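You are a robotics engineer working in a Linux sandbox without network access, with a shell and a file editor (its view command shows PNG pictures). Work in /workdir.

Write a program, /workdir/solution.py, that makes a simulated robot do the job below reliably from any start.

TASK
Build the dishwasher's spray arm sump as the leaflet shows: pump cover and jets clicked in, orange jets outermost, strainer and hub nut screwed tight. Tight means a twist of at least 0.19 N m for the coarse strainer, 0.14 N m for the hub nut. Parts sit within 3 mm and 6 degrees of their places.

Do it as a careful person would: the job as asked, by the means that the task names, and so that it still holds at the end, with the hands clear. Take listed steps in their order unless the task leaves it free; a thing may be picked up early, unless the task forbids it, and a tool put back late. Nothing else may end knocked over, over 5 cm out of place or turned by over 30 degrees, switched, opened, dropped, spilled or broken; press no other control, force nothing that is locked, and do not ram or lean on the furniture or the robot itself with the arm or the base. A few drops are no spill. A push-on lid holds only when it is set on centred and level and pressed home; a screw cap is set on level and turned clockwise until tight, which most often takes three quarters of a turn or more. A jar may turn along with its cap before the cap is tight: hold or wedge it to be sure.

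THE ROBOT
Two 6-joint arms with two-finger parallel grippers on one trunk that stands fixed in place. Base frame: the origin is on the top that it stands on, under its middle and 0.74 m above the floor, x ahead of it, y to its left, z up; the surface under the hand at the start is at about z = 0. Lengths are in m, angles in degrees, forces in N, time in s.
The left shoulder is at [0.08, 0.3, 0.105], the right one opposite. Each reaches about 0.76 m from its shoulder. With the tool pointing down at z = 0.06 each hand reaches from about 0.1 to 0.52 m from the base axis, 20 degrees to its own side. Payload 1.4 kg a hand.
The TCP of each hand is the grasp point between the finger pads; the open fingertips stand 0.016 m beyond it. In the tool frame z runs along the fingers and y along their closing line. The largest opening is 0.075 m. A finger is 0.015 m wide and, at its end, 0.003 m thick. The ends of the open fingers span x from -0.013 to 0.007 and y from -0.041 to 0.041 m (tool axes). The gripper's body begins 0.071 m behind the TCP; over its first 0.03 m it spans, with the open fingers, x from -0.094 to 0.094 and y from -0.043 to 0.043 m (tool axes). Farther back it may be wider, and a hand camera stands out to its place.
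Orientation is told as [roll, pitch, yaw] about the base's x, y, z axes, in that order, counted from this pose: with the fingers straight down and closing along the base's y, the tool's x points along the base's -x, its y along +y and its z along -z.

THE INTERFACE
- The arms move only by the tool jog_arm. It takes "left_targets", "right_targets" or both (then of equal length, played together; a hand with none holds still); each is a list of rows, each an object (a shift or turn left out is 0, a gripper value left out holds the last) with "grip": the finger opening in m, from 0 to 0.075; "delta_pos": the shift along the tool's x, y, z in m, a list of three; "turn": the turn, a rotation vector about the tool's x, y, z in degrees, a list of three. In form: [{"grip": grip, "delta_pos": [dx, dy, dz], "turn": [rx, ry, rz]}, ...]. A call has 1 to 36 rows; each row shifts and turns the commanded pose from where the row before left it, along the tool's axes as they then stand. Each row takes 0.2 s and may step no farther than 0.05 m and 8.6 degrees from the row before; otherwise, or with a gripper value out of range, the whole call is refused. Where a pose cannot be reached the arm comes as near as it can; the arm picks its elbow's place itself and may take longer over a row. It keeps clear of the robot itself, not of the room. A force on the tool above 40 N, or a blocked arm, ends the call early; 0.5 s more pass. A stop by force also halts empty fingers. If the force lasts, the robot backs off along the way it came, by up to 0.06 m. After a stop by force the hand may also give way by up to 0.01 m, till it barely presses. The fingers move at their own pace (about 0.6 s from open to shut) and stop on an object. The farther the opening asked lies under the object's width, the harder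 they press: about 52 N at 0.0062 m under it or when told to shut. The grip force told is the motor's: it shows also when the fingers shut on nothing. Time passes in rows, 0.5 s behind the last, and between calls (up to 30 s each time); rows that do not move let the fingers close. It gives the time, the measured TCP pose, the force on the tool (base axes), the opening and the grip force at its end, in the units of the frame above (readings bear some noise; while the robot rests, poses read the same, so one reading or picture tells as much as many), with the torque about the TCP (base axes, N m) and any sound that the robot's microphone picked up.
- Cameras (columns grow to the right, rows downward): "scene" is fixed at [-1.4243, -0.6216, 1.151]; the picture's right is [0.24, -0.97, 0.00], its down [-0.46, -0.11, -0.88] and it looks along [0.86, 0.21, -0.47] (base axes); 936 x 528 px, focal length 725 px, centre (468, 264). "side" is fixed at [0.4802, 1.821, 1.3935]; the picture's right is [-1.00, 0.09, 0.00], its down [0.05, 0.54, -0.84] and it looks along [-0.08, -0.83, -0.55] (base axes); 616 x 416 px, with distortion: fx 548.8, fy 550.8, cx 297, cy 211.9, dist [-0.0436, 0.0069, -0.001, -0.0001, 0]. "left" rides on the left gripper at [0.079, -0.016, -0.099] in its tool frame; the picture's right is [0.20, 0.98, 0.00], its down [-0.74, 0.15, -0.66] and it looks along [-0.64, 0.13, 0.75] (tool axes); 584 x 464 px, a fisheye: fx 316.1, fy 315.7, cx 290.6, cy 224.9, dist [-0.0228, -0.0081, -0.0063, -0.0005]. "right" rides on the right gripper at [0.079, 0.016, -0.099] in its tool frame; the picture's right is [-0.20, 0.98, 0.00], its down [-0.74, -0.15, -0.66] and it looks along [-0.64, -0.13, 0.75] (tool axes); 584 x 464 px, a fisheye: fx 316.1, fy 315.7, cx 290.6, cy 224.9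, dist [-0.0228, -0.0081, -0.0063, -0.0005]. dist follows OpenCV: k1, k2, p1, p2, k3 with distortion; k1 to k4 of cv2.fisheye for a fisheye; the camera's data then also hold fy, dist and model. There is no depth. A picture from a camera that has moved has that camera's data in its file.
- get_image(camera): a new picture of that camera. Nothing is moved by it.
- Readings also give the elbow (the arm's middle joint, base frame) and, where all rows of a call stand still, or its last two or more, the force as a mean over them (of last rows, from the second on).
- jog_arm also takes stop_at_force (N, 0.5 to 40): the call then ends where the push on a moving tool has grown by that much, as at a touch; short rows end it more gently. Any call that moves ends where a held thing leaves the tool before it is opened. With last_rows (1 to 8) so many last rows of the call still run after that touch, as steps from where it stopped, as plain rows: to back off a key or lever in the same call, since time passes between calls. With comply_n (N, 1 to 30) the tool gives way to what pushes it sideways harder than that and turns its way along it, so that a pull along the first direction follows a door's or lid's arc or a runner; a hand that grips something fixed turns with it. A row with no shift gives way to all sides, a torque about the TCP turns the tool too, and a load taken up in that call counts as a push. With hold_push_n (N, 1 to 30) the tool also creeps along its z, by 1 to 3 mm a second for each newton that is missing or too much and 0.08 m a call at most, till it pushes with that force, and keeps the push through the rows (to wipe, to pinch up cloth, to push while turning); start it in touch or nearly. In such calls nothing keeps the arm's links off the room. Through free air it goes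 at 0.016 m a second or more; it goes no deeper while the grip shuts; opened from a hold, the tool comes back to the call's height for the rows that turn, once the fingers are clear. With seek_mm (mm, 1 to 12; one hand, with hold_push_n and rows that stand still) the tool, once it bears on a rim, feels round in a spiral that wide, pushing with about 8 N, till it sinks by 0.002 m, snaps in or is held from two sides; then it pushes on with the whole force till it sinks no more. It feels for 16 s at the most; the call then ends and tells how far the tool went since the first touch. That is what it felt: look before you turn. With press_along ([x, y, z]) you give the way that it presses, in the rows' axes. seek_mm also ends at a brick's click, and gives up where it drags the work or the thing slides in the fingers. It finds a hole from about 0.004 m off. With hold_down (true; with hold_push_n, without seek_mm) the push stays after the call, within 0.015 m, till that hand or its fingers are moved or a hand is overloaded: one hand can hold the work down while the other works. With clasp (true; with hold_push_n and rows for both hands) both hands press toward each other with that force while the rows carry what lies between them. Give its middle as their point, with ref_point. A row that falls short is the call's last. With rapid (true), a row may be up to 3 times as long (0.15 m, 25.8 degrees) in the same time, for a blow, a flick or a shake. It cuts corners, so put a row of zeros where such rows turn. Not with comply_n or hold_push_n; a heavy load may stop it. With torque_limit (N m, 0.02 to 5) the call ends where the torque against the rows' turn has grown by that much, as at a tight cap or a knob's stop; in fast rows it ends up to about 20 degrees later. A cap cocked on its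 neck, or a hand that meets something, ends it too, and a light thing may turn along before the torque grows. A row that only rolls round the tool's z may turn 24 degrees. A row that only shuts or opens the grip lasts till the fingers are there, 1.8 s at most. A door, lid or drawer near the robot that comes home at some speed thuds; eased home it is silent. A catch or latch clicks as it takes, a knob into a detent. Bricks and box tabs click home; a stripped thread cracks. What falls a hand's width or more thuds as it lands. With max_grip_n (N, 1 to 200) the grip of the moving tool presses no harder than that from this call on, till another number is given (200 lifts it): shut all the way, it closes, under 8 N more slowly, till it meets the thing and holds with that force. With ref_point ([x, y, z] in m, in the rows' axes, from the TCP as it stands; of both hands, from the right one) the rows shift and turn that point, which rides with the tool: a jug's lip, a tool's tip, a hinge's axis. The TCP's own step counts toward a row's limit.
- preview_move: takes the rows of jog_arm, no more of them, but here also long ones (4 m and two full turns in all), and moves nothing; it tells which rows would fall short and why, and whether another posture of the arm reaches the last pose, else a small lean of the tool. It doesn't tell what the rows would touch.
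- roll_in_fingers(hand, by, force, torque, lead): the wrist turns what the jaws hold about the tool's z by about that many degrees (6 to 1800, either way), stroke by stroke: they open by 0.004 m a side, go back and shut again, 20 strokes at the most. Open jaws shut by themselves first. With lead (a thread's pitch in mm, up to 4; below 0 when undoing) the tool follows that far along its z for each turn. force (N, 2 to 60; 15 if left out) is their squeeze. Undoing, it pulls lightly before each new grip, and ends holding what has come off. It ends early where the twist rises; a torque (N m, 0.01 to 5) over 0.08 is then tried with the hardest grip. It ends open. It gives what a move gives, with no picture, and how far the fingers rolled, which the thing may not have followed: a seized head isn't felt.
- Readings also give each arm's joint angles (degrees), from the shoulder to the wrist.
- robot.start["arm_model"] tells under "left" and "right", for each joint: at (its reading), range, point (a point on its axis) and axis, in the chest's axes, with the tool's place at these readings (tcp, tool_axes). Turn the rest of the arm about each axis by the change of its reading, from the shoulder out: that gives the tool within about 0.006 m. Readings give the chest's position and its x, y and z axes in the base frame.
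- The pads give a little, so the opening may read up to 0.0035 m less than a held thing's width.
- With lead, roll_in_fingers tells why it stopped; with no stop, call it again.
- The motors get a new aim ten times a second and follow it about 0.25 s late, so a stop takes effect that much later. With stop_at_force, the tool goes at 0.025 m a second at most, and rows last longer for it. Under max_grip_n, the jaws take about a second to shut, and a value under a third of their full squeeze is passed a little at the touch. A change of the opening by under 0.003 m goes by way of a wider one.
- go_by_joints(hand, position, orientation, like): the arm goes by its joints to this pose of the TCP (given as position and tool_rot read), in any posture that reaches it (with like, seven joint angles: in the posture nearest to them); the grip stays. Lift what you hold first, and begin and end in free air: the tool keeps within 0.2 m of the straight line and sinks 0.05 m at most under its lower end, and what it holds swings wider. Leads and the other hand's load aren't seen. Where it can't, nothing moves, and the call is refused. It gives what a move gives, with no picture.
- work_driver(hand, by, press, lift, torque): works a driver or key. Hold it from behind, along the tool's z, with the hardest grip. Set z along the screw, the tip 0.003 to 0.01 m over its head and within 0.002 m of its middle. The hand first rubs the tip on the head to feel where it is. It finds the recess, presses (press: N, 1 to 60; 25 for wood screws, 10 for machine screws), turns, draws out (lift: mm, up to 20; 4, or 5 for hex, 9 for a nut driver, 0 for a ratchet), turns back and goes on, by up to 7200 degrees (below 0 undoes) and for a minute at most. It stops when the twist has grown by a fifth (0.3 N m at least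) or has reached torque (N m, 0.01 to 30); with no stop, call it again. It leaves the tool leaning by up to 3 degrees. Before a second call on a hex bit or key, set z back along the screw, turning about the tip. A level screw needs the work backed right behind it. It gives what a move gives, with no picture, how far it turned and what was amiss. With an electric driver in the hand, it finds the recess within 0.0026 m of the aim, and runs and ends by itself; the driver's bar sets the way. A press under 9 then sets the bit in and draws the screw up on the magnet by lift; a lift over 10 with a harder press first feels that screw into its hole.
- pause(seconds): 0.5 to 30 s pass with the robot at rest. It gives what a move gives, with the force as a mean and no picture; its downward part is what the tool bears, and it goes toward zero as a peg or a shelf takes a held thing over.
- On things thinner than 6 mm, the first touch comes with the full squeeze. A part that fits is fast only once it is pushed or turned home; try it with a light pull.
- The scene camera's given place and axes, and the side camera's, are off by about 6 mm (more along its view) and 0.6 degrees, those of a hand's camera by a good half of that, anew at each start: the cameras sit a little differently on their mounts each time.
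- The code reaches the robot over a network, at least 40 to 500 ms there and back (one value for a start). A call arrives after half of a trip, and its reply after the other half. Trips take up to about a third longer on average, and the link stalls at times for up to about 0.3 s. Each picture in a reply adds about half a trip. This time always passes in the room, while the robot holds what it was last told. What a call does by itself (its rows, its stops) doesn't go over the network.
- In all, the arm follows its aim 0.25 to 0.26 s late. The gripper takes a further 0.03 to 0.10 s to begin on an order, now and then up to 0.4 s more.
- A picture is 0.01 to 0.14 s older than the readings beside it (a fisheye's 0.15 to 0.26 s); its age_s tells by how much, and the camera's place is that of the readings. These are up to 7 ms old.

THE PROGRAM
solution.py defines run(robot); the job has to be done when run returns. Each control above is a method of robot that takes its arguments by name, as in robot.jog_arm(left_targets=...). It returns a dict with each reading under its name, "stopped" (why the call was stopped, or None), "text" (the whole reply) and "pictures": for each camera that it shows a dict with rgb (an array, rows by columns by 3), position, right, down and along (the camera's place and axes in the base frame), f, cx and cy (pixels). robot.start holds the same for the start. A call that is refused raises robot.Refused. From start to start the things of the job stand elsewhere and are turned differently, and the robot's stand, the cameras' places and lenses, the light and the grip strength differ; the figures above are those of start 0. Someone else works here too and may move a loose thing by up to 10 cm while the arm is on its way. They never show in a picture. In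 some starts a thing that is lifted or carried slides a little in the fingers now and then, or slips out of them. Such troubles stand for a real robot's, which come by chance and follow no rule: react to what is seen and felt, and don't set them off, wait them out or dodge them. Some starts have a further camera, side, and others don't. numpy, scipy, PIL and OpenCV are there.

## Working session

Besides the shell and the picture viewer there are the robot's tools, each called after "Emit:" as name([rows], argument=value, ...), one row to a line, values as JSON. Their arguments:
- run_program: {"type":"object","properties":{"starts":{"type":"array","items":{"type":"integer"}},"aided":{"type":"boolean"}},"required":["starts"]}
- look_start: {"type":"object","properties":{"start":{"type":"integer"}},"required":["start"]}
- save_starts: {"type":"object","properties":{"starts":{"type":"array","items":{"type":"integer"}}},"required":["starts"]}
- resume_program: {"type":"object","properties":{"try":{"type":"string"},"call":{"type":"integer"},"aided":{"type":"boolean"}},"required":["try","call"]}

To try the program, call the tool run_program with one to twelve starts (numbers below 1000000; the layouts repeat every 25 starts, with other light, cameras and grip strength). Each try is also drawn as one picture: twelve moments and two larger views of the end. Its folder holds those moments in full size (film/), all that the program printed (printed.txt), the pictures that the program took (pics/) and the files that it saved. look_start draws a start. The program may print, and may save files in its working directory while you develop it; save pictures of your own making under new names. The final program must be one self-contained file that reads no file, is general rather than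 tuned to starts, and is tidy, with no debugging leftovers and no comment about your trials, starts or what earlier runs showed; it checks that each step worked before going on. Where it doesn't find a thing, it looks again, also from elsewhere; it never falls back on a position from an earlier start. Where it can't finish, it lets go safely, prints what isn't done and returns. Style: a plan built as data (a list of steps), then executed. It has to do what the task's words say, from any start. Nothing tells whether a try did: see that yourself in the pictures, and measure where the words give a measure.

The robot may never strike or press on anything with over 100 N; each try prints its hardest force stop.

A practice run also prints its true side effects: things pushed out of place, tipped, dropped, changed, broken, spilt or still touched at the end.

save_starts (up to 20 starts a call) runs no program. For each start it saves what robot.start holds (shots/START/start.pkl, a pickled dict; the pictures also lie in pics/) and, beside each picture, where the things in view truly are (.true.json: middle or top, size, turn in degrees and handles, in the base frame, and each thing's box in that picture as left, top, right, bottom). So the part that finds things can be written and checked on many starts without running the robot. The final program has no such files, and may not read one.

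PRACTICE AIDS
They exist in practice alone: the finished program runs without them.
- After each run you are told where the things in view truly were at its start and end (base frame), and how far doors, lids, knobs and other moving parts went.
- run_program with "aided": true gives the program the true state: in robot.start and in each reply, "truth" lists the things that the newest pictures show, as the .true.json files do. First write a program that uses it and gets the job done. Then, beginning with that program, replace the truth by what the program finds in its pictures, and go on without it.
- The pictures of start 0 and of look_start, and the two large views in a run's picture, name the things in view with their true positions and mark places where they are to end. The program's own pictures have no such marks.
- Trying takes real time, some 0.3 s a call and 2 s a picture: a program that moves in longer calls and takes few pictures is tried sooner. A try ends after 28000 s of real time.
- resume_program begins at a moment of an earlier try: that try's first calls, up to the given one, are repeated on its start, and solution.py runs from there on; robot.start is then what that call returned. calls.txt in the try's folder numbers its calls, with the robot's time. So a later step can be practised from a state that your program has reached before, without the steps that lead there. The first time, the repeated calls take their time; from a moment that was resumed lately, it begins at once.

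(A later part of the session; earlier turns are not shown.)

```bash
cd /workdir; W=230 dev/lg 014_start55 "===== screw" | grep -vE "^ (hold|look)" | head -230
```

```text
===== screw hub nut
grasp hub nut width 32.20 tool z [40.6 11.6 -90.6] joints [-65.1 -14.1 126.2 63.8 24.7 80.2]
 sight hub nut 0.92 51 at [177.2 -467.1 10.4] TRUE [176 -467 11] tilt 0 yaw 16 err [0 0 0]
 sight hub nut 0.79 43 at [177.4 -466.9 10.7] TRUE [176 -467 11] tilt 0 yaw 16 err [1.2 -0.1 -0.6]
 sight hub nut 0.85 46 at [177.6 -466.8 10.8] TRUE [176 -467 11] tilt 0 yaw 16 err [1.4 0.1 -0.3]
 c114 r t183 [173 -467.5 21.8] w30.8 g32 F [-0.9 -0.8 3] T[0.03 0.03 0.05] {'max_grip_n': 30} 
seat 59.86 joints [17 22.5 54.9 80.1 11.5 25.7]
 seat off [-0.7 3.5 32.4] [-0.8 -0.6 0.8]
 seat off [0.1 -0.7 4.7] [0.9 -0.1 3.7]
 probe -3 got 0.62
 down 0.53
 seat off [0.6 0.7 0.5] [1.2 -0.8 5.5]
 TW cmd -22.50 got -21.61 Tz 0.10 z 145.14
 TW cmd -45.00 got -44.43 Tz 0.13 z 144.46
 TW cmd -67.50 got -66.76 Tz 0.14 z 143.86
 TW cmd -75.00 got -74.57 Tz 0.10 z 144.22
 c141 r t223 [458.7 -158.1 166.8] w45.9 g0 F [2.2 0.9 1] T[-0.05 -0.03 -0.01] {'max_grip_n': 200} 
 sight hub nut 0.86 47 at [463.8 -160 154.8] TRUE [462 -161 156] tilt 0 yaw -24 err [1.8 0.7 -0.9]
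 AFTER -75.00 [463.8 -160 154.8]
grasp hub nut width 32.20 tool z [13.3 69.1 -71] joints [7.1 21.1 61.3 80.5 42 68.1]
 sight hub nut 0.84 45 at [463.8 -159.8 155.1] TRUE [462 -161 156] tilt 0 yaw -24 err [1.8 1 -1.2]
 sight hub nut 0.74 40 at [464 -159.9 155.1] TRUE [462 -161 156] tilt 0 yaw -24 err [1.8 1.2 -0.9]
 c150 r t240 [461.4 -167.8 163.5] w30.9 g31 F [5.2 -1.4 1.6] T[0.04 0.03 0.11] {'max_grip_n': 30} 
 TW cmd -97.50 got -97.69 Tz 0.09 z 144.81
 TW cmd -120.00 got -119.93 Tz 0.13 z 145.48
 TW cmd -142.50 got -142.37 Tz 0.14 z 144.65
 TW cmd -165.00 got -164.87 Tz 0.10 z 144.55
 TW cmd -187.50 got -186.90 Tz 0.13 z 143.78
 TW cmd -195.00 got -195.13 Tz 0.11 z 144.12
 c159 r t255 [456.9 -154.5 163.8] w45.8 g0 F [1.8 0.6 0.4] T[0.04 0.04 0.04] {'max_grip_n': 200} 
 sight hub nut 0.89 48 at [463.1 -159.6 154.6] TRUE [463 -159 155] tilt 0 yaw -143 err [-0.1 -0.8 -0.1]
 AFTER -195.00 [463.1 -159.6 154.6]
grasp hub nut width 32.20 tool z [12.2 79.5 -59.4] joints [3.6 20.9 65.3 77.6 51.8 69]
 sight hub nut 0.63 34 at [464.1 -160.3 154.5] TRUE [463 -159 155] tilt 0 yaw -143 err [0.1 -0.6 -0.4]
 sight hub nut 0.80 41 at [464.1 -160.4 154.2] TRUE [463 -159 155] tilt 0 yaw -143 err [1.1 -1.3 -0.5]
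 c167 r t272 [462.3 -168.8 162.4] w31 g31 F [5.1 -2 1.6] T[-0.09 0.04 -0.01] {'max_grip_n': 30} 
 TW cmd -217.50 got -216.49 Tz 0.15 z 145.44
 TW cmd -240.00 got -239.41 Tz 0.11 z 146.31
 TW cmd -262.50 got -262.01 Tz 0.09 z 145.26
 TW cmd -285.00 got -284.13 Tz 0.10 z 145.12
 TW cmd -307.50 got -306.58 Tz 0.16 z 143.88
 TW cmd -315.00 got -313.71 Tz 0.17 z 143.59
 c176 r t286 [455.1 -153.5 162.7] w46 g0 F [1 0.3 -0.2] T[0.01 0.03 0.03] {'max_grip_n': 200} 
 sight hub nut 0.88 48 at [462.2 -158.8 154.2] TRUE [463 -159 155] tilt 0 yaw 98 err [-0.8 0.2 -1.3]
 AFTER -315.00 [462.2 -158.8 154.2]
grasp hub nut width 32.20 tool z [10.7 81.8 -56.5] joints [3 21.5 65.4 78.3 54.2 71.1]
 sight hub nut 0.66 36 at [464.3 -159.2 153.6] TRUE [463 -159 155] tilt 0 yaw 98 err [-0.8 0.2 -0.8]
 sight hub nut 0.85 44 at [464.3 -159.4 153.8] TRUE [463 -159 155] tilt 0 yaw 98 err [1.3 -0.2 -1.4]
 c184 r t303 [462.1 -169.6 161.5] w30.8 g31 F [-1.7 -0.8 0.7] T[-0.06 -0.21 -0.05] {'max_grip_n': 30} 
 TW cmd -337.50 got -336.59 Tz 0.13 z 145.55
 TW cmd -360.00 got -359.00 Tz 0.13 z 146.58
 TW cmd -382.50 got -382.15 Tz 0.12 z 145.53
 TW cmd -405.00 got -404.75 Tz 0.12 z 145.08
 TW cmd -427.50 got -426.88 Tz 0.12 z 143.75
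 TW cmd -435.00 got -434.47 Tz 0.12 z 143.54
 c193 r t317 [455.1 -153.3 162.7] w45.5 g0 F [1.1 0.9 0] T[-0.02 -0.01 -0.02] {'max_grip_n': 200} 
 sight hub nut 0.88 47 at [463.5 -159.8 153.4] TRUE [463 -159 154] tilt 0 yaw -23 err [-0.1 -0.4 -0.6]
 AFTER -435.00 [463.5 -159.8 153.4]
grasp hub nut width 32.20 tool z [11.2 81.1 -57.5] joints [3.1 21.3 65.7 77.9 53.5 72.3]
 sight hub nut 0.67 36 at [463.9 -160.8 153.2] TRUE [463 -159 154] tilt 0 yaw -23 err [0.5 -0.8 -0.6]
 sight hub nut 0.78 40 at [463.9 -161.1 153.1] TRUE [463 -159 154] tilt 0 yaw -23 err [0.9 -1.8 -0.8]
 c205 r t340 [461.8 -170.3 162.5] w31 g25 F [2.8 -1 0.4] T[0.06 -0.06 0.07] {'max_grip_n': 30} 
 TW cmd -457.50 got -457.24 Tz 0.10 z 143.82
 TW cmd -480.00 got -479.86 Tz 0.12 z 144.83
 TW cmd -502.50 got -502.58 Tz 0.11 z 143.84
 TW cmd -525.00 got -524.90 Tz 0.12 z 143.09
 TW cmd -547.50 got -547.13 Tz 0.13 z 142.23
 TW cmd -555.00 got -554.94 Tz 0.09 z 142.27
 c214 r t354 [454.4 -152.7 162.5] w46.6 g0 F [0.7 0.6 0.2] T[0.06 0.03 0.00] {'max_grip_n': 200} 
 sight hub nut 0.81 43 at [461.9 -158.9 153.1] TRUE [463 -159 153] tilt 0 yaw -142 err [-1.1 0.4 -0.3]
 AFTER -555.00 [461.9 -158.9 153.1]
grasp hub nut width 32.20 tool z [10.3 80.4 -58.5] joints [3.5 21.7 64.8 79 52.8 71.6]
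 sight hub nut 0.65 35 at [463.8 -161.2 152.7] TRUE [463 -159 153] tilt 0 yaw -142 err [-1.1 0.1 0.1]
 sight hub nut 0.75 39 at [463.8 -161 152.2] TRUE [463 -159 153] tilt 0 yaw -142 err [0.8 -2.2 -0.3]
 c222 r t372 [461.3 -170.3 160.4] w31 g32 F [4.3 -2.1 1.3] T[-0.06 -0.03 -0.03] {'max_grip_n': 30} 
 TW cmd -577.50 got -576.98 Tz 0.12 z 143.30
 TW cmd -600.00 got -599.54 Tz 0.10 z 144.46
 TW cmd -622.50 got -622.27 Tz 0.10 z 143.48
 TW cmd -645.00 got -644.48 Tz 0.13 z 142.74
 TW cmd -667.50 got -667.07 Tz 0.09 z 142.01
 TW cmd -675.00 got -674.54 Tz 0.13 z 141.72
 c231 r t386 [454.3 -152.9 161.2] w45.9 g0 F [1.2 -0.2 -1.5] T[-0.03 -0.05 0.01] {'max_grip_n': 200} 
 sight hub nut 0.85 46 at [461.8 -158.8 152.3] TRUE [463 -159 153] tilt 0 yaw 98 err [-0.9 0.1 -1.2]
 AFTER -675.00 [461.8 -158.8 152.3]
grasp hub nut width 32.20 tool z [9.6 81.9 -56.6] joints [2.9 22.1 65 79.3 54.4 72.6]
 sight hub nut 0.59 32 at [464.1 -160.2 152.1] TRUE [463 -159 153] tilt 0 yaw 98 err [-1.2 0.2 -0.7]
 sight hub nut 0.85 44 at [464 -160.6 152] TRUE [463 -159 153] tilt 0 yaw 98 err [1.1 -1.2 -0.9]
 c240 r t404 [462 -170 159.6] w31 g32 F [2.7 -1.5 0.2] T[0.01 -0.11 0.02] {'max_grip_n': 30} 
 TW cmd -697.50 got -696.87 Tz 0.08 z 142.81
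 TW cmd -720.00 got -719.77 Tz 0.09 z 143.98
 TW cmd -742.50 got -742.40 Tz 0.09 z 143.11
 TW cmd -765.00 got -764.84 Tz 0.10 z 142.29
 TW cmd -787.50 got -787.19 Tz 0.11 z 141.33
 TW cmd -795.00 got -795.14 Tz 0.09 z 141.09
 c249 r t419 [454.2 -151.9 160] w46.8 g0 F [0.6 -1 -1] T[0.01 -0.02 -0.01] {'max_grip_n': 200} 
 sight hub nut 0.89 47 at [462.8 -159.3 151.5] TRUE [463 -159 152] tilt 0 yaw -23 err [-0.6 0 -0.7]
 AFTER -795.00 [462.8 -159.3 151.5]
grasp hub nut width 32.20 tool z [10.6 81.3 -57.2] joints [3.1 21.5 65.8 78.1 53.7 72.4]
 sight hub nut 0.66 36 at [463.9 -159.9 151.2] TRUE [463 -159 152] tilt 0 yaw -23 err [-0.2 -0.3 -0.5]
 sight hub nut 0.78 41 at [464.1 -160.1 151.2] TRUE [463 -159 152] tilt 0 yaw -23 err [0.9 -0.9 -0.8]
 c261 r t442 [462.3 -169.5 158.5] w31 g26 F [-1.5 0.6 0.8] T[-0.06 -0.24 0.01] {'max_grip_n': 30} 
 TW cmd -817.50 got -816.99 Tz 0.15 z 141.52
 TW cmd -840.00 got -839.76 Tz 0.07 z 142.58
 TW cmd -862.50 got -862.64 Tz 0.12 z 141.89
 TW cmd -885.00 got -885.18 Tz 0.16 z 140.86
 TW cmd -907.50 got -907.74 Tz 0.13 z 140.00
 TW cmd -915.00 got -915.46 Tz 0.15 z 139.46
 c270 r t456 [453.3 -154.9 157.8] w45.8 g0 F [-0.6 -1.9 -1.8] T[-0.06 -0.04 0.00] {'max_grip_n': 200} 
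 sight hub nut 0.86 44 at [462.3 -159.2 150.9] TRUE [462 -159 151] tilt 0 yaw -142 err [0.2 -0.5 -0.3]
 AFTER -915.00 [462.3 -159.2 150.9]
grasp hub nut width 32.20 tool z [10.1 76.6 -63.5] joints [4.7 22.2 62.9 80.5 49 71.1]
 sight hub nut 0.70 37 at [464.2 -159.1 150.2] TRUE [462 -159 151] tilt 0 yaw -142 err [0.3 -0.2 -0.1]
 sight hub nut 0.62 33 at [464.3 -158.7 150.1] TRUE [462 -159 151] tilt 0 yaw -142 err [2.2 -0.1 -0.8]
 c282 r t479 [462.7 -167.9 158.1] w31 g31 F [2.1 -1.2 0.1] T[0.03 0.01 0.07] {'max_grip_n': 30} 
 TW cmd -937.50 got -938.34 Tz 0.11 z 140.40
 TW cmd -960.00 got -960.57 Tz 0.11 z 140.69
 TW cmd -982.50 got -983.31 Tz 0.11 z 140.10
 TW cmd -1005.00 got -1005.43 Tz 0.15 z 139.41
 TW cmd -1027.50 got -1027.32 Tz 0.12 z 138.94
 TW cmd -1035.00 got -1035.29 Tz 0.14 z 138.68
 c291 r t493 [455.9 -153.4 158.4] w45.9 g0 F [0.8 -0.5 -0.8] T[0.04 0.02 0.07] {'max_grip_n': 200} 
 sight hub nut 0.86 47 at [463.6 -160.3 150.2] TRUE [463 -159 151] tilt 0 yaw 98 err [0.7 -1.1 -1]
 AFTER -1035.00 [463.6 -160.3 150.2]
grasp hub nut width 32.20 tool z [11 75.1 -65.1] joints [5.1 21.9 63.1 79.9 47.6 70.9]
 sight hub nut 0.80 43 at [463.8 -160.8 149.9] TRUE [463 -159 151] tilt 0 yaw 98 err [0.6 -1.3 -0.8]
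 sight hub nut 0.69 37 at [463.8 -160.7 149.1] TRUE [463 -159 151] tilt 0 yaw 98 err [0.8 -1.8 -1.1]
 c300 r t511 [462.2 -168.6 157.9] w30.8 g32 F [3.5 -1.7 0.6] T[0.01 -0.14 0.01] {'max_grip_n': 30} 
 TW cmd -1057.50 got -1056.27 Tz 0.10 z 139.79
 TW cmd -1080.00 got -1079.24 Tz 0.14 z 140.66
 TW cmd -1102.50 got -1101.78 Tz 0.09 z 139.62
 TW cmd -1125.00 got -1124.13 Tz 0.13 z 138.97
 TW cmd -1147.50 got -1146.53 Tz 0.12 z 138.05
 TW cmd -1155.00 got -1154.46 Tz 0.08 z 137.95
 c309 r t526 [455.8 -154.1 159] w46.8 g0 F [2.7 2.4 0.7] T[-0.09 0.03 -0.03] {'max_grip_n': 200} 
 sight hub nut 0.93 51 at [461.8 -158.9 150.1] TRUE [463 -159 150] tilt 0 yaw -22 err [-1.1 -0.1 -0.5]
 AFTER -1155.00 [461.8 -158.9 150.1]
grasp hub nut width 32.20 tool z [8.9 76 -64.3] joints [4.9 23 61.7 81.9 48.6 71.3]
 sight hub nut 0.80 43 at [463.7 -160.7 149.2] TRUE [463 -159 150] tilt 0 yaw -22 err [-1.2 0.1 0.1]
 sight hub nut 0.60 32 at [463.7 -160.7 149.1] TRUE [463 -159 150] tilt 0 yaw -22 err [0.7 -1.7 -0.8]
 c320 r t547 [462.3 -169.6 156.5] w30.7 g32 F [0.2 -0 1.7] T[-0.15 -0.13 0.05] {'max_grip_n': 30} 
 TW cmd -1177.50 got -1176.80 Tz 0.14 z 139.11
 TW cmd -1200.00 got -1199.49 Tz 0.08 z 140.02
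 TW cmd -1222.50 got -1222.11 Tz 0.10 z 140.16
 TW cmd -1245.00 got -1244.57 Tz 0.14 z 138.80
 TW cmd -1267.50 got -1267.28 Tz 0.08 z 137.78
 TW cmd -1275.00 got -1274.53 Tz 0.14 z 137.84
 c329 r t561 [454.9 -153.9 156.8] w45.4 g0 F [-0.1 -0.9 -0.4] T[-0.04 0.00 -0.02] {'max_grip_n': 200} 
 sight hub nut 0.85 46 at [462.7 -159.5 149.2] TRUE [463 -159 149] tilt 0 yaw -140 err [-0.4 -0.4 -0.1]
 AFTER -1275.00 [462.7 -159.5 149.2]
grasp hub nut width 32.20 tool z [10.1 76.6 -63.5] joints [4.7 22.1 63.5 80 49 72]
 sight hub nut 0.71 39 at [464.2 -160.2 148.3] TRUE [463 -159 149] tilt 0 yaw -140 err [-0.3 -0.5 0.2]
 sight hub nut 0.57 31 at [464.1 -160.4 147.6] TRUE [463 -159 149] tilt 0 yaw -140 err [1.2 -1.2 -0.7]
 c337 r t578 [462.3 -169.2 154.7] w30.9 g32 F [-1.7 -0.6 1.5] T[-0.02 -0.11 0.08] {'max_grip_n': 30} 
 TW cmd -1297.50 got -1297.20 Tz 0.09 z 137.91
 TW cmd -1320.00 got -1319.89 Tz 0.10 z 138.70
 TW cmd -1342.50 got -1342.55 Tz 0.10 z 138.09
 TW cmd -1365.00 got -1364.83 Tz 0.11 z 137.22
 TW cmd -1387.50 got -1387.50 Tz 0.18 z 136.51
 TW cmd -1395.00 got -1394.83 Tz 0.13 z 136.17
 c346 r t592 [455.3 -154.5 154.7] w45.9 g0 F [0.8 0.6 0.8] T[0.02 -0.02 -0.01] {'max_grip_n': 200} 
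 sight hub nut 0.83 45 at [463.2 -160 148.2] TRUE [463 -159 149] tilt 0 yaw 99 err [-0.5 -1 -0.9]
 AFTER -1395.00 [463.2 -160 148.2]
grasp hub nut width 32.20 tool z [10 80.2 -58.9] joints [3.4 22 65.3 78.6 52.6 73.2]
 sight hub nut 0.64 35 at [463.8 -161 147.9] TRUE [463 -159 149] tilt 0 yaw 99 err [0.2 -1 -0.8]
 sight hub nut 0.79 41 at [463.8 -160.6 147.6] TRUE [463 -159 149] tilt 0 yaw 99 err [0.8 -2 -1.1]
 c354 r t610 [462.1 -169.6 156.9] w30.7 g32 F [1.9 -1.5 0.7] T[-0.04 -0.03 -0.02] {'max_grip_n': 30} 
 TW cmd -1417.50 got -1416.15 Tz 0.08 z 137.90
 TW cmd -1440.00 got -1439.25 Tz 0.09 z 138.68
 TW cmd -1462.50 got -1462.40 Tz 0.12 z 138.09
 TW cmd -1485.00 got -1484.52 Tz 0.10 z 137.15
 TW cmd -1507.50 got -1507.05 Tz 0.11 z 136.26
 TW cmd -1515.00 got -1514.76 Tz 0.08 z 136.27
 c363 r t624 [454.8 -153.5 156.7] w46.9 g0 F [1.6 1.1 1.1] T[-0.07 0.00 -0.02] {'max_grip_n': 200} 
 sight hub nut 0.87 46 at [462 -159 147.9] TRUE [463 -159 148] tilt 0 yaw -22 err [-0.6 -0.2 -1.3]
 AFTER -1515.00 [462 -159 147.9]
grasp hub nut width 32.20 tool z [7.7 76.3 -64.2] joints [4.8 23.8 61 82.8 48.9 72.7]
 sight hub nut 0.72 39 at [463.7 -160.2 147] TRUE [463 -159 148] tilt 0 yaw -22 err [-1 0 -0.1]
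 sight hub nut 0.63 34 at [463.9 -159.9 146.9] TRUE [463 -159 148] tilt 0 yaw -22 err [0.7 -1.2 -1]
 c375 r t647 [462.2 -168.9 155.3] w30.6 g31 F [-1.5 0.8 0.7] T[-0.09 0.00 -0.04] {'max_grip_n': 30} 
 TW cmd -1537.50 got -1536.36 Tz 0.13 z 137.18
 TW cmd -1560.00 got -1559.63 Tz 0.04 z 137.59
 TW cmd -1582.50 got -1582.36 Tz 0.12 z 137.76
 TW cmd -1605.00 got -1604.70 Tz 0.11 z 136.59
 TW cmd -1627.50 got -1627.38 Tz 0.10 z 135.82
 TW cmd -1635.00 got -1635.02 Tz 0.12 z 135.13
 c384 r t661 [455.3 -155 155.3] w45.6 g0 F [-2.7 -3.1 -3.2] T[-0.06 -0.07 0.01] {'max_grip_n': 200} 
 sight hub nut 0.81 44 at [463 -159.7 147.1] TRUE [463 -159 147] tilt 0 yaw -141 err [0.3 -0.9 -0.5]
 AFTER -1635.00 [463 -159.7 147.1]
grasp hub nut width 32.20 tool z [9.3 76.7 -63.5] joints [4.6 22.7 63.1 80.6 49.2 72.5]
 sight hub nut 0.69 38 at [464 -160.3 146.3] TRUE [463 -159 147] tilt 0 yaw -141 err [-0 -0.7 0.1]
 sight hub nut 0.75 41 at [464.3 -160 146.2] TRUE [463 -159 147] tilt 0 yaw -141 err [1 -1.3 -0.7]
 c394 r t680 [462.3 -168.5 153.6] w30.5 g32 F [4.8 -1.8 2.2] T[-0.01 0.02 0.06] {'max_grip_n': 30} 
 TW cmd -1657.50 got -1656.97 Tz 0.12 z 136.25
 TW cmd -1680.00 got -1679.45 Tz 0.12 z 136.96
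 TW cmd -1702.50 got -1702.18 Tz 0.10 z 136.31
 TW cmd -1725.00 got -1724.69 Tz 0.10 z 135.59
 TW cmd -1747.50 got -1747.06 Tz 0.14 z 134.82
 TW cmd -1755.00 got -1754.69 Tz 0.11 z 134.48
 c403 r t695 [455.9 -154.3 153.7] w45.9 g0 F [1.4 1.2 1] T[-0.04 0.00 -0.03] {'max_grip_n': 200} 
 sight hub nut 0.78 42 at [463.1 -159.7 146.4] TRUE [463 -159 147] tilt 0 yaw 100 err [-0.2 -0.7 -0.9]
 AFTER -1755.00 [463.1 -159.7 146.4]
grasp hub nut width 32.20 tool z [8.7 75.4 -65.1] joints [5.1 23.1 62.1 81.6 48 73.1]
 sight hub nut 0.74 40 at [463.9 -161 145.8] TRUE [463 -159 147] tilt 0 yaw 100 err [0.1 -0.7 -0.6]
 sight hub nut 0.60 32 at [463.9 -160.9 145.8] TRUE [463 -159 147] tilt 0 yaw 100 err [0.9 -2 -1.2]
 c413 r t715 [462.6 -169.3 153.4] w31 g32 F [-0.7 0.3 1.9] T[-0.16 -0.06 -0.03] {'max_grip_n': 30} 
 TW cmd -1777.50 got -1776.61 Tz 0.11 z 136.10
 TW cmd -1800.00 got -1799.57 Tz 0.11 z 136.47
 TW cmd -1822.50 got -1822.00 Tz 0.12 z 136.44
 TW cmd -1845.00 got -1844.57 Tz 0.12 z 135.34
 TW cmd -1867.50 got -1866.81 Tz 0.12 z 134.49
 TW cmd -1875.00 got -1874.46 Tz 0.10 z 134.23
 c422 r t729 [456.1 -153.8 153.8] w46 g0 F [-0.2 -0.7 -0.5] T[-0.05 -0.07 -0.03] {'max_grip_n': 200} 
 sight hub nut 0.82 44 at [462.1 -159.1 145.9] TRUE [463 -159 146] tilt 0 yaw -21 err [-0.5 -0.3 -0.8]
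 AFTER -1875.00 [462.1 -159.1 145.9]
grasp hub nut width 32.20 tool z [7.3 76.5 -64] joints [4.8 23.8 61.5 82.7 49.1 73.8]
 sight hub nut 0.87 47 at [463.6 -160.6 145.2] TRUE [463 -159 146] tilt 0 yaw -21 err [-0.9 -0.1 -0.1]
 sight hub nut 0.69 38 at [463.8 -161.3 144.3] TRUE [463 -159 146] tilt 0 yaw -21 err [0.6 -1.6 -0.8]
 c432 r t749 [462.5 -168.6 153.6] w30.8 g26 F [-0.7 -1.2 1.9] T[0.01 -0.02 0.05] {'max_grip_n': 30} 
===== click blue jet
grasp blue jet width 15.40 tool z [8.9 -33 -94] joints [-7.9 -2.4 109.5 64.9 -18.4 -65.8]
 SLID
 sight blue jet 0.00 0 at [323 -355 33] TRUE [324 -357 33] tilt 1 yaw -84 err [-1 2 0]
TROUBLE the blue jet is not where it was
```

```bash
cd /workdir; ls runs/014_start55 runs/014_start55/film | head -40; tail -30 runs/014_start55/printed.txt; tail -12 runs/014_start55/dev.txt | cut -c1-250
```

```text
runs/014_start55:
calls.txt
dev.txt
film
film.png
pics
printed.txt
solution.py
v

runs/014_start55/film:
00_0s.png
01_30s.png
02_66s.png
03_92s.png
04_134s.png
05_174s.png
06_244s.png
07_312s.png
08_432s.png
09_535s.png
10_695s.png
11_758s.png
trouble blue jet the blue jet is not where it was
    c431 r t747 [462.9 -169.3 153.9] w46.0 g0 F [-1.0 -0.6 2.2] T[0.01 -0.01 0.04] lag [0.4 0.8 0.4 -0.8 -1.0 -0.9]  
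  miss [0.1 -1.2 -0.8 -0.2 -0.4 -0.1] way [1.0 1.0 1.0 -1.0 -1.0 -1.0] fr [3.0 8.6 7.0 8.7 4.6 7.9]
    c432 r t749 [462.5 -168.6 153.6] w30.8 g26 F [-0.7 -1.2 1.9] T[0.01 -0.02 0.05] lag [0.1 0.7 0.4 -0.8 -0.5 -0.4] {'max_grip_n': 30} 
===== click blue jet
  option 15.40 213 149 57.28 57.26
grasp blue jet width 15.40 tool z [8.9 -33.0 -94.0] joints [-7.9 -2.4 109.5 64.9 -18.4 -65.8]
    c433 r t757 [386.3 -296.3 184.3] w32.5 g26 F [7.4 8.4 16.6] T[-0.02 0.45 0.22] lag [-2.7 1.9 4.8 11.1 -12.3 2.0]  
  SLID
  hold 0.59 21 0.59 21 centre [1.2 -0.1 11.0] turn [0.0 0.0 0.0]
  look 434 0.20 24 moved [0.0 0.0 0.0] [0.0 0.0 0.0] resid [2.2 2.6 3.4] TRUE [394.0 -287.0 178.0] tilt 19 yaw 177.0 err [-3.0 -9.5 -5.2]
  sight blue jet 0.00 0 by [0.0 0.0 0.0] [0.0 0.0 0.0] at [323.0 -355.0 33.0] TRUE [324.0 -357.0 33.0] tilt 1 yaw -84.0 err [-1.0 2.0 0.0]
TROUBLE the blue jet is not where it was
```

```bash
cd /workdir; grep -n "" runs/014_start56/dev.txt | tail -45 | cut -c1-260
```

```text
76:    c39 r t56 [463.4 -159.6 161.2] w31.2 g18 F [-7.9 -2.1 -5.3] T[0.03 -0.20 -0.09] lag [-0.2 0.7 -1.0 1.1 0.7 0.7]  
77:  miss [-0.9 -0.0 -0.1 -0.1 -4.3 -6.2] way [-1.0 1.0 -1.0 1.0 1.0 1.0] fr [3.4 10.0 9.0 9.0 6.4 8.3]
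78:    c40 r t58 [463.1 -158.6 161.3] w31.2 g18 F [-4.5 -1.2 -1.5] T[0.02 -0.20 -0.10] lag [-0.2 0.9 -0.8 0.8 0.4 0.9]  
79:  miss [-0.5 -1.2 -0.3 -0.5 -4.5 -9.2] way [-1.0 1.0 -1.0 1.0 1.0 1.0] fr [3.4 10.0 9.0 9.0 6.4 8.3]
80:    c41 r t58 [462.7 -159.2 161.0] w31.2 g17 F [-6.4 -1.3 -4.5] T[0.01 -0.26 -0.06] lag [-0.2 0.9 -0.8 0.9 0.4 0.6]  
81:  miss [-0.1 -0.6 0.0 -0.4 -4.6 -10.7] way [-1.0 1.0 -1.0 1.0 1.0 1.0] fr [3.4 10.0 9.0 9.0 6.4 8.3]
82:    c42 r t60 [459.6 -159.1 151.8] w31.2 g18 F [7.9 2.8 3.6] T[0.01 0.02 0.07] lag [-0.2 -2.0 1.1 -1.2 -0.9 -0.8]  
83:    c43 r t61 [459.3 -159.8 150.7] w31.2 g18 F [9.1 3.1 3.1] T[0.05 0.08 0.04] lag [-0.2 -1.0 0.5 -1.1 -0.9 -0.6]  
84:  probe 27 got 25.74
85:    c44 r t63 [459.7 -159.8 132.3] w31.2 g17 F [7.9 3.8 3.4] T[0.01 0.09 0.10] lag [0.3 -0.8 0.5 -1.0 -1.6 -0.5]  
86:    c45 r t64 [458.9 -159.1 128.5] w31.2 g18 F [8.6 2.8 4.0] T[0.05 0.09 0.06] lag [0.4 -0.3 0.5 -1.1 -1.2 -0.4]  
87:  down 3.60
88:    c46 r t65 [458.7 -159.2 128.4] w31.2 g18 F [3.9 1.7 -0.4] T[0.02 -0.03 0.01] lag [0.1 -0.0 -0.0 -0.1 -0.1 -0.0]  
89:  hold 0.39 19 0.44 22 centre [1.6 -0.1 12.2] turn [0.0 -0.1 -0.0]
90:  look 47 0.77 390 moved [1.9 -0.4 -0.3] [-0.1 -0.0 -0.2] resid [0.4 0.1 -0.0] TRUE [461.0 -160.0 117.0] tilt 7 yaw -91.0 err [0.9 0.3 -1.8]
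91:  seat off [-1.6 -0.1 1.8] [0.4 0.2 -0.5]
92:    c48 r t67 [460.7 -159.5 128.2] w31.2 g17 F [6.7 1.6 1.2] T[0.01 0.02 0.01] lag [0.0 -0.1 0.3 -0.2 -0.0 -0.0]  
93:    c49 r t68 [455.8 -161.2 127.8] w45.9 g0 F [5.2 1.7 1.8] T[0.05 -0.05 0.01] lag [0.1 -0.0 0.2 -1.3 -0.0 -0.0] {'max_grip_n': 200} 
94:    c50 r t69 [440.8 -166.2 154.3] w45.9 g0 F [0.2 -0.1 -2.9] T[0.02 -0.03 0.07] lag [0.5 -0.9 -1.1 -1.1 -0.6 -0.9]  
95:  look 51 0.75 736 moved [0.4 -0.2 -0.8] [-0.1 0.1 -0.1] resid [0.1 0.0 -0.0] 
96:  sight thrust washer 0.62 38 by [-0.6 -0.1 0.7] [-0.0 -0.0 0.0] at [462.9 -159.7 114.1] TRUE [461.0 -160.0 114.0] tilt 0 yaw -91.0 err [2.5 0.4 -0.6]
97:  SEATED [-0.6 -0.1 0.7]
98:===== insert spray arm
99:  option 44.20 21 8 44.28 56.22
100:grasp spray arm width 44.20 tool z [-1.8 34.2 -94.0] joints [14.9 -31.9 136.4 71.2 19.6 77.4]
101:    c52 r t75 [183.9 -262.3 109.6] w58.0 g0 F [0.2 0.9 1.8] T[-0.04 0.08 -0.05] lag [-0.5 1.2 0.7 -0.8 0.4 1.3]  
102:  look 53 0.71 665 moved [-0.3 -2.6 -2.7] [-0.1 0.2 0.5] resid [0.1 -0.2 -0.1] 
103:  sight spray arm 0.90 175 by [0.6 1.1 -1.1] [0.1 -0.0 -0.4] at [185.6 -245.9 6.9] TRUE [185.0 -247.0 8.0] tilt 0 yaw -87.0 err [0.0 0.0 0.0]
104:    c54 r t77 [188.5 -255.9 41.4] w58.0 g0 F [0.7 -2.1 2.5] T[-0.11 0.01 0.07] lag [-0.2 0.7 1.2 -0.6 0.4 -1.1]  
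105:  look 55 0.71 398 moved [0.5 -0.6 -0.8] [-0.1 0.1 -0.1] resid [0.2 -0.1 -0.1] 
106:  sight spray arm 0.87 168 by [0.2 0.8 -0.3] [0.1 0.0 0.0] at [185.8 -245.1 6.6] TRUE [185.0 -247.0 8.0] tilt 0 yaw -87.0 err [0.6 1.1 -1.1]
107:    c56 r t80 [188.5 -252.1 33.8] w57.8 g0 F [0.7 -5.0 11.8] T[-0.04 -0.19 -0.04] lag [0.9 1.4 2.1 -2.5 -0.0 -0.9]  
108:  look 57 0.68 387 moved [1.8 -0.3 0.6] [0.0 -0.2 -0.1] resid [0.5 -0.2 -0.0] 
109:  sight spray arm 0.83 171 by [-0.2 0.3 0.5] [-0.0 -0.0 -0.1] at [185.7 -244.8 7.1] TRUE [185.0 -247.0 8.0] tilt 0 yaw -87.0 err [0.8 1.9 -1.4]
110:  miss [-5.9 3.1 -14.6 -0.2 2.0 0.4] way [1.0 -1.0 1.0 -1.0 -1.0 -1.0] fr [3.4 7.0 9.3 9.4 5.4 8.3]
111:    c58 r t83 [188.7 -251.6 32.0] w57.6 g0 F [-4.9 -7.6 24.7] T[-0.17 -0.51 -0.13] lag [0.2 0.8 3.0 -3.1 0.7 0.2]  
112:  miss [-3.7 2.7 -12.2 0.4 2.8 1.3] way [1.0 -1.0 1.0 -1.0 -1.0 -1.0] fr [3.4 7.0 9.3 9.4 5.4 8.3]
113:    c59 r t85 [190.3 -251.6 33.7] w58.0 g0 F [2.3 0.2 3.1] T[-0.05 -0.05 0.00] lag [0.5 3.0 3.0 -3.1 1.8 -0.3]  stops so far: 1, the hardest at 42 N | stopped in row 8 (right hand): the force on the tool passed its limit at 42 N (the readings are from afte
114:  miss [-5.3 3.0 -13.9 1.4 3.0 1.2] way [0.0 0.0 0.0 0.0 0.0 0.0] fr [3.4 7.0 9.3 9.4 5.4 8.3]
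115:    c60 r t87 [190.0 -253.7 33.4] w57.9 g0 F [-7.2 -0.9 20.8] T[-0.23 -0.57 -0.26] lag [-0.3 2.2 2.0 -2.1 2.6 1.5]  stops so far: 1, the hardest at 42 N
116:  miss [-3.8 5.1 -13.6 1.4 -0.8 -1.0] way [-1.0 1.0 0.0 0.0 1.0 1.0] fr [3.4 7.0 9.3 9.4 5.4 8.3]
117:    c61 r t90 [187.3 -253.1 31.4] w57.5 g0 F [-5.8 -6.5 30.2] T[-0.35 -0.73 -0.18] lag [0.3 0.5 3.1 -3.7 1.6 -0.6]  stops so far: 1, the hardest at 42 N
118:  miss [-1.5 4.3 -11.6 0.9 0.3 0.0] way [1.0 -1.0 1.0 -1.0 1.0 -1.0] fr [3.3 5.2 9.3 9.4 5.4 7.9]
119:    c62 r t92 [190.7 -251.9 34.7] w57.9 g0 F [0.3 -1.5 4.0] T[-0.06 -0.16 -0.03] lag [1.0 0.4 4.1 -3.8 1.5 -0.5]  stops so far: 2, the hardest at 43 N | stopped in row 6 (right hand): the force on the tool passed its limit at 43 N (the readings are from af
120:TROUBLE the fingers do not get round the spray arm
```

```bash
cd /workdir; W=210 dev/lg 014_start57 "===== insert spray" | grep -vE "^ hold" | head -120; grep -n "heard" runs/014_start57/dev.txt | cut -c1-250
```

```text
===== insert spray arm
grasp spray arm width 44.20 tool z [2.9 42.2 -90.6] joints [28.9 -16.2 124.5 57.5 20.8 54.5]
 look 40 0.77 701 
 sight spray arm 0.89 172 at [240.6 -164.6 25.3] TRUE [241 -166 26] tilt 0 yaw -94 err [0 0 0]
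 look 42 0.74 377 
 sight spray arm 0.83 184 at [240.6 -164.3 24.7] TRUE [241 -166 26] tilt 0 yaw -94 err [-0.4 1.4 -0.7]
 look 44 0.75 329 
 sight spray arm 0.84 180 at [240.1 -164.3 25.7] TRUE [241 -166 26] tilt 0 yaw -94 err [-0.4 1.7 -1.3]
 c46 r t68 [238.7 -168.2 37] w43.5 g52 F [2 -1.5 3.4] T[0.05 0.08 0.12] {'max_grip_n': 200} 
 look 48 0.72 117 TRUE [236 -167 37] tilt 1 yaw -95 err [-0.1 1.6 0.7]
seat 54.80 joints [17 21 64.3 71.8 11.4 25.4]
 look 50 0.82 220 TRUE [455 -160 182] tilt 1 yaw -135 err [2.4 1.8 -0.1]
 seat off [-6.1 1.3 58.3] [-0.7 -0 0.5]
 look 56 0.81 222 TRUE [462 -160 159] tilt 1 yaw -134 err [1 0.7 -0.3]
 seat off [-0.4 0.3 35.1] [0.2 -0.1 1.2]
 probe 23 got 23.90
 down 0.06
 look 65 0.81 229 TRUE [463 -161 125] tilt 1 yaw -134 err [1.8 1.4 -1.2]
 seat off [1.3 0.1 0.2] [0.2 -0.2 0.8]
 c67 r t93 [461.7 -162.5 135.2] w58.5 g0 F [1.1 0.5 -0.8] T[-0.05 0.01 0.01] {'max_grip_n': 200} 
 look 69 0.77 453 
 sight spray arm 0.72 149 at [463.9 -159.8 123.4] TRUE [463 -161 124] tilt 0 yaw -134 err [0.5 1.4 -0.4]
 SEATED [0.5 -0.2 -0.2]
===== click blue jet
grasp blue jet width 15.40 tool z [10.9 -40.8 -90.6] joints [-4.6 -3.7 111.4 63.5 -23.5 -68.5]
 look 71 0.77 632 
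 sight blue jet 0.99 18 at [323.1 -355.4 33.1] TRUE [323 -355 33] tilt 0 yaw -90 err [0 0 0]
 look 73 0.76 533 
 sight blue jet 0.98 17 at [322.9 -355.2 33.2] TRUE [323 -355 33] tilt 0 yaw -90 err [0.1 -0.4 0.1]
 look 75 0.74 488 
 sight blue jet 0.97 18 at [322.7 -355 33.2] TRUE [323 -355 33] tilt 0 yaw -90 err [-0.1 -0.2 0.2]
 c77 r t109 [320.4 -349.7 48.9] w14.8 g37 F [0.5 0.9 2.2] T[0.00 0.03 -0.02] {'max_grip_n': 40} 
 look 79 0.64 50 TRUE [318 -355 44] tilt 1 yaw -90 err [0.6 -0.2 0.1]
seat 54.83 joints [21.2 32.3 44.4 78.2 4.1 8.6]
 look 81 0.75 137 TRUE [499 -131 171] tilt 0 yaw 15 err [1.1 0.5 -0.6]
 sight spray arm 0.78 127 at [463.5 -160.6 122.9] TRUE [463 -161 124] tilt 0 yaw -134 err [0.9 1.2 -0.6]
 seat off [0.3 -7.3 36.2] [-0.8 0 -0.8]
 look 88 0.74 150 TRUE [499 -124 149] tilt 1 yaw 17 err [0.8 0.9 -0.3]
 sight spray arm 0.68 103 at [463.3 -160.7 123.1] TRUE [463 -161 124] tilt 0 yaw -134 err [0.5 0.4 -1.1]
 seat off [0.3 0.3 14.3] [0.1 0 0.5]
 probe 2 got 3.93
 down 1.44
 c93 r t131 [493.2 -125.2 142.9] w14.8 g38 F [5.4 2 12.3] T[-0.08 0.04 -0.03] heard: snap
 look 95 0.74 161 TRUE [499 -122 131] tilt 2 yaw 19 err [0.9 1 -0.4]
 sight spray arm 0.31 43 at [464 -160.3 123.5] TRUE [463 -160 126] tilt 6 yaw -133 err [0.3 -0.7 -2.9]
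 seat off [0.4 2.4 -3.9] [-0.2 -0.1 2.2]
 c97 r t134 [495.9 -123.9 147.9] w29.5 g0 F [1.4 0.7 0] T[0.01 0.01 0.02] {'max_grip_n': 200} 
 look 99 0.76 263 
 sight blue jet 0.95 27 at [499 -122.7 135.4] TRUE [498 -123 136] tilt 0 yaw 18 err [1.5 -0.4 -1.6]
 SEATED [-0.5 0.7 0.9]
===== align spray arm
 align 44.22
grasp blue jet width 15.40 tool z [40.2 13.1 -90.6] joints [22.3 32.4 43.7 78.9 -1.8 -3.9]
 look 101 0.73 237 
 sight blue jet 0.98 27 at [498.4 -122.6 135.5] TRUE [498 -123 136] tilt 0 yaw 18 err [1 0.3 -0.6]
 look 103 0.78 189 
 sight blue jet 0.98 27 at [498.4 -122.5 135.4] TRUE [498 -123 136] tilt 0 yaw 18 err [0.4 0.4 -0.5]
 c106 r t145 [492.7 -124.2 150.6] w14.7 g37 F [0.3 -0.8 1.8] T[-0.03 0.06 0.09] {'max_grip_n': 40} 
 c109 r t150 [468.9 -111.9 147.9] w29.5 g0 F [0.1 -0.4 1] T[-0.05 0.05 0.04] {'max_grip_n': 200} 
 look 111 0.80 475 
 sight spray arm 0.71 107 at [463.9 -161.1 123.4] TRUE [463 -161 124] tilt 0 yaw -100 err [1.1 0.5 -0.9]
 align 10.00
grasp blue jet width 15.40 tool z [44.6 -8.1 -89.2] joints [27.4 30.7 46.7 80.7 -16.1 -33.7]
 look 113 0.80 431 
 sight blue jet 0.84 14 at [475.9 -109.5 132.9] TRUE [472 -110 136] tilt 0 yaw 62 err [9.9 -0.6 -2.5]
 look 115 0.79 409 
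 sight blue jet 0.81 13 at [475.8 -109.9 133.2] TRUE [472 -110 136] tilt 0 yaw 62 err [3.9 0.5 -3.1]
 c117 r t162 [470.7 -109 149.4] w14.7 g37 F [-0.8 0.3 1.6] T[-0.02 0.04 -0.04] {'max_grip_n': 40} 
 c120 r t165 [465.3 -108.2 149.6] w29.6 g0 F [-2.7 -1.8 -2] T[0.05 -0.02 0.03] {'max_grip_n': 200} 
 look 122 0.78 432 
 sight spray arm 0.71 197 at [463.8 -159.6 124.1] TRUE [463 -160 124] tilt 0 yaw -93 err [1.1 -1.1 -0.6]
 align 2.65
grasp blue jet width 15.40 tool z [34.2 14.4 -92.9] joints [25.6 31.3 45 81.9 -1 2]
 look 124 0.78 339 
 sight blue jet 0.86 15 at [468.9 -106.6 133.8] TRUE [466 -108 136] tilt 0 yaw 72 err [6.6 0.7 -2.1]
 look 126 0.73 328 
 sight blue jet 0.74 12 at [468.8 -106.2 133.9] TRUE [466 -108 136] tilt 0 yaw 72 err [2.9 1.4 -2.2]
 c132 r t180 [465.3 -107.7 149.3] w14.4 g37 F [-6 -2.2 -0.5] T[-0.05 -0.08 0.03] {'max_grip_n': 40} 
 c135 r t183 [465 -107.2 149.5] w29.7 g0 F [-2.3 -1.3 -1.8] T[0.05 -0.06 -0.01] {'max_grip_n': 200} 
 look 137 0.77 388 
 sight spray arm 0.72 160 at [464.2 -159.2 123.9] TRUE [463 -160 124] tilt 0 yaw -92 err [0.8 0.4 0.1]
 align 2.14
grasp blue jet width 15.40 tool z [37.1 6.3 -92.7] joints [26.5 31.4 44.8 82.6 -6.2 -13.6]
 look 139 0.77 350 
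 sight blue jet 0.90 16 at [467.5 -107 134] TRUE [465 -108 136] tilt 0 yaw 74 err [6 2.2 -1.9]
 look 141 0.77 376 
 sight blue jet 0.88 14 at [467.3 -107 134.1] TRUE [465 -108 136] tilt 0 yaw 74 err [2.5 1 -2]
 c144 r t194 [463 -107.5 151.8] w14.3 g37 F [-0 -0.7 2.2] T[0.02 0.07 -0.04] {'max_grip_n': 40} 
 c147 r t197 [463 -107.7 150.9] w29.5 g0 F [-2.3 -1.4 -1.2] T[-0.01 -0.05 0.02] {'max_grip_n': 200} 
 look 149 0.75 369 
 sight spray arm 0.76 189 at [464.4 -159.8 123.6] TRUE [463 -160 124] tilt 0 yaw -92 err [1.2 0.8 -0.1]
TROUBLE the spray arm does not stay in line
180:    c93 r t131 [493.2 -125.2 142.9] w14.8 g38 F [5.4 2.0 12.3] T[-0.08 0.04 -0.03] lag [0.1 3.7 3.0 5.5 -0.2 0.5]  heard: snap
```

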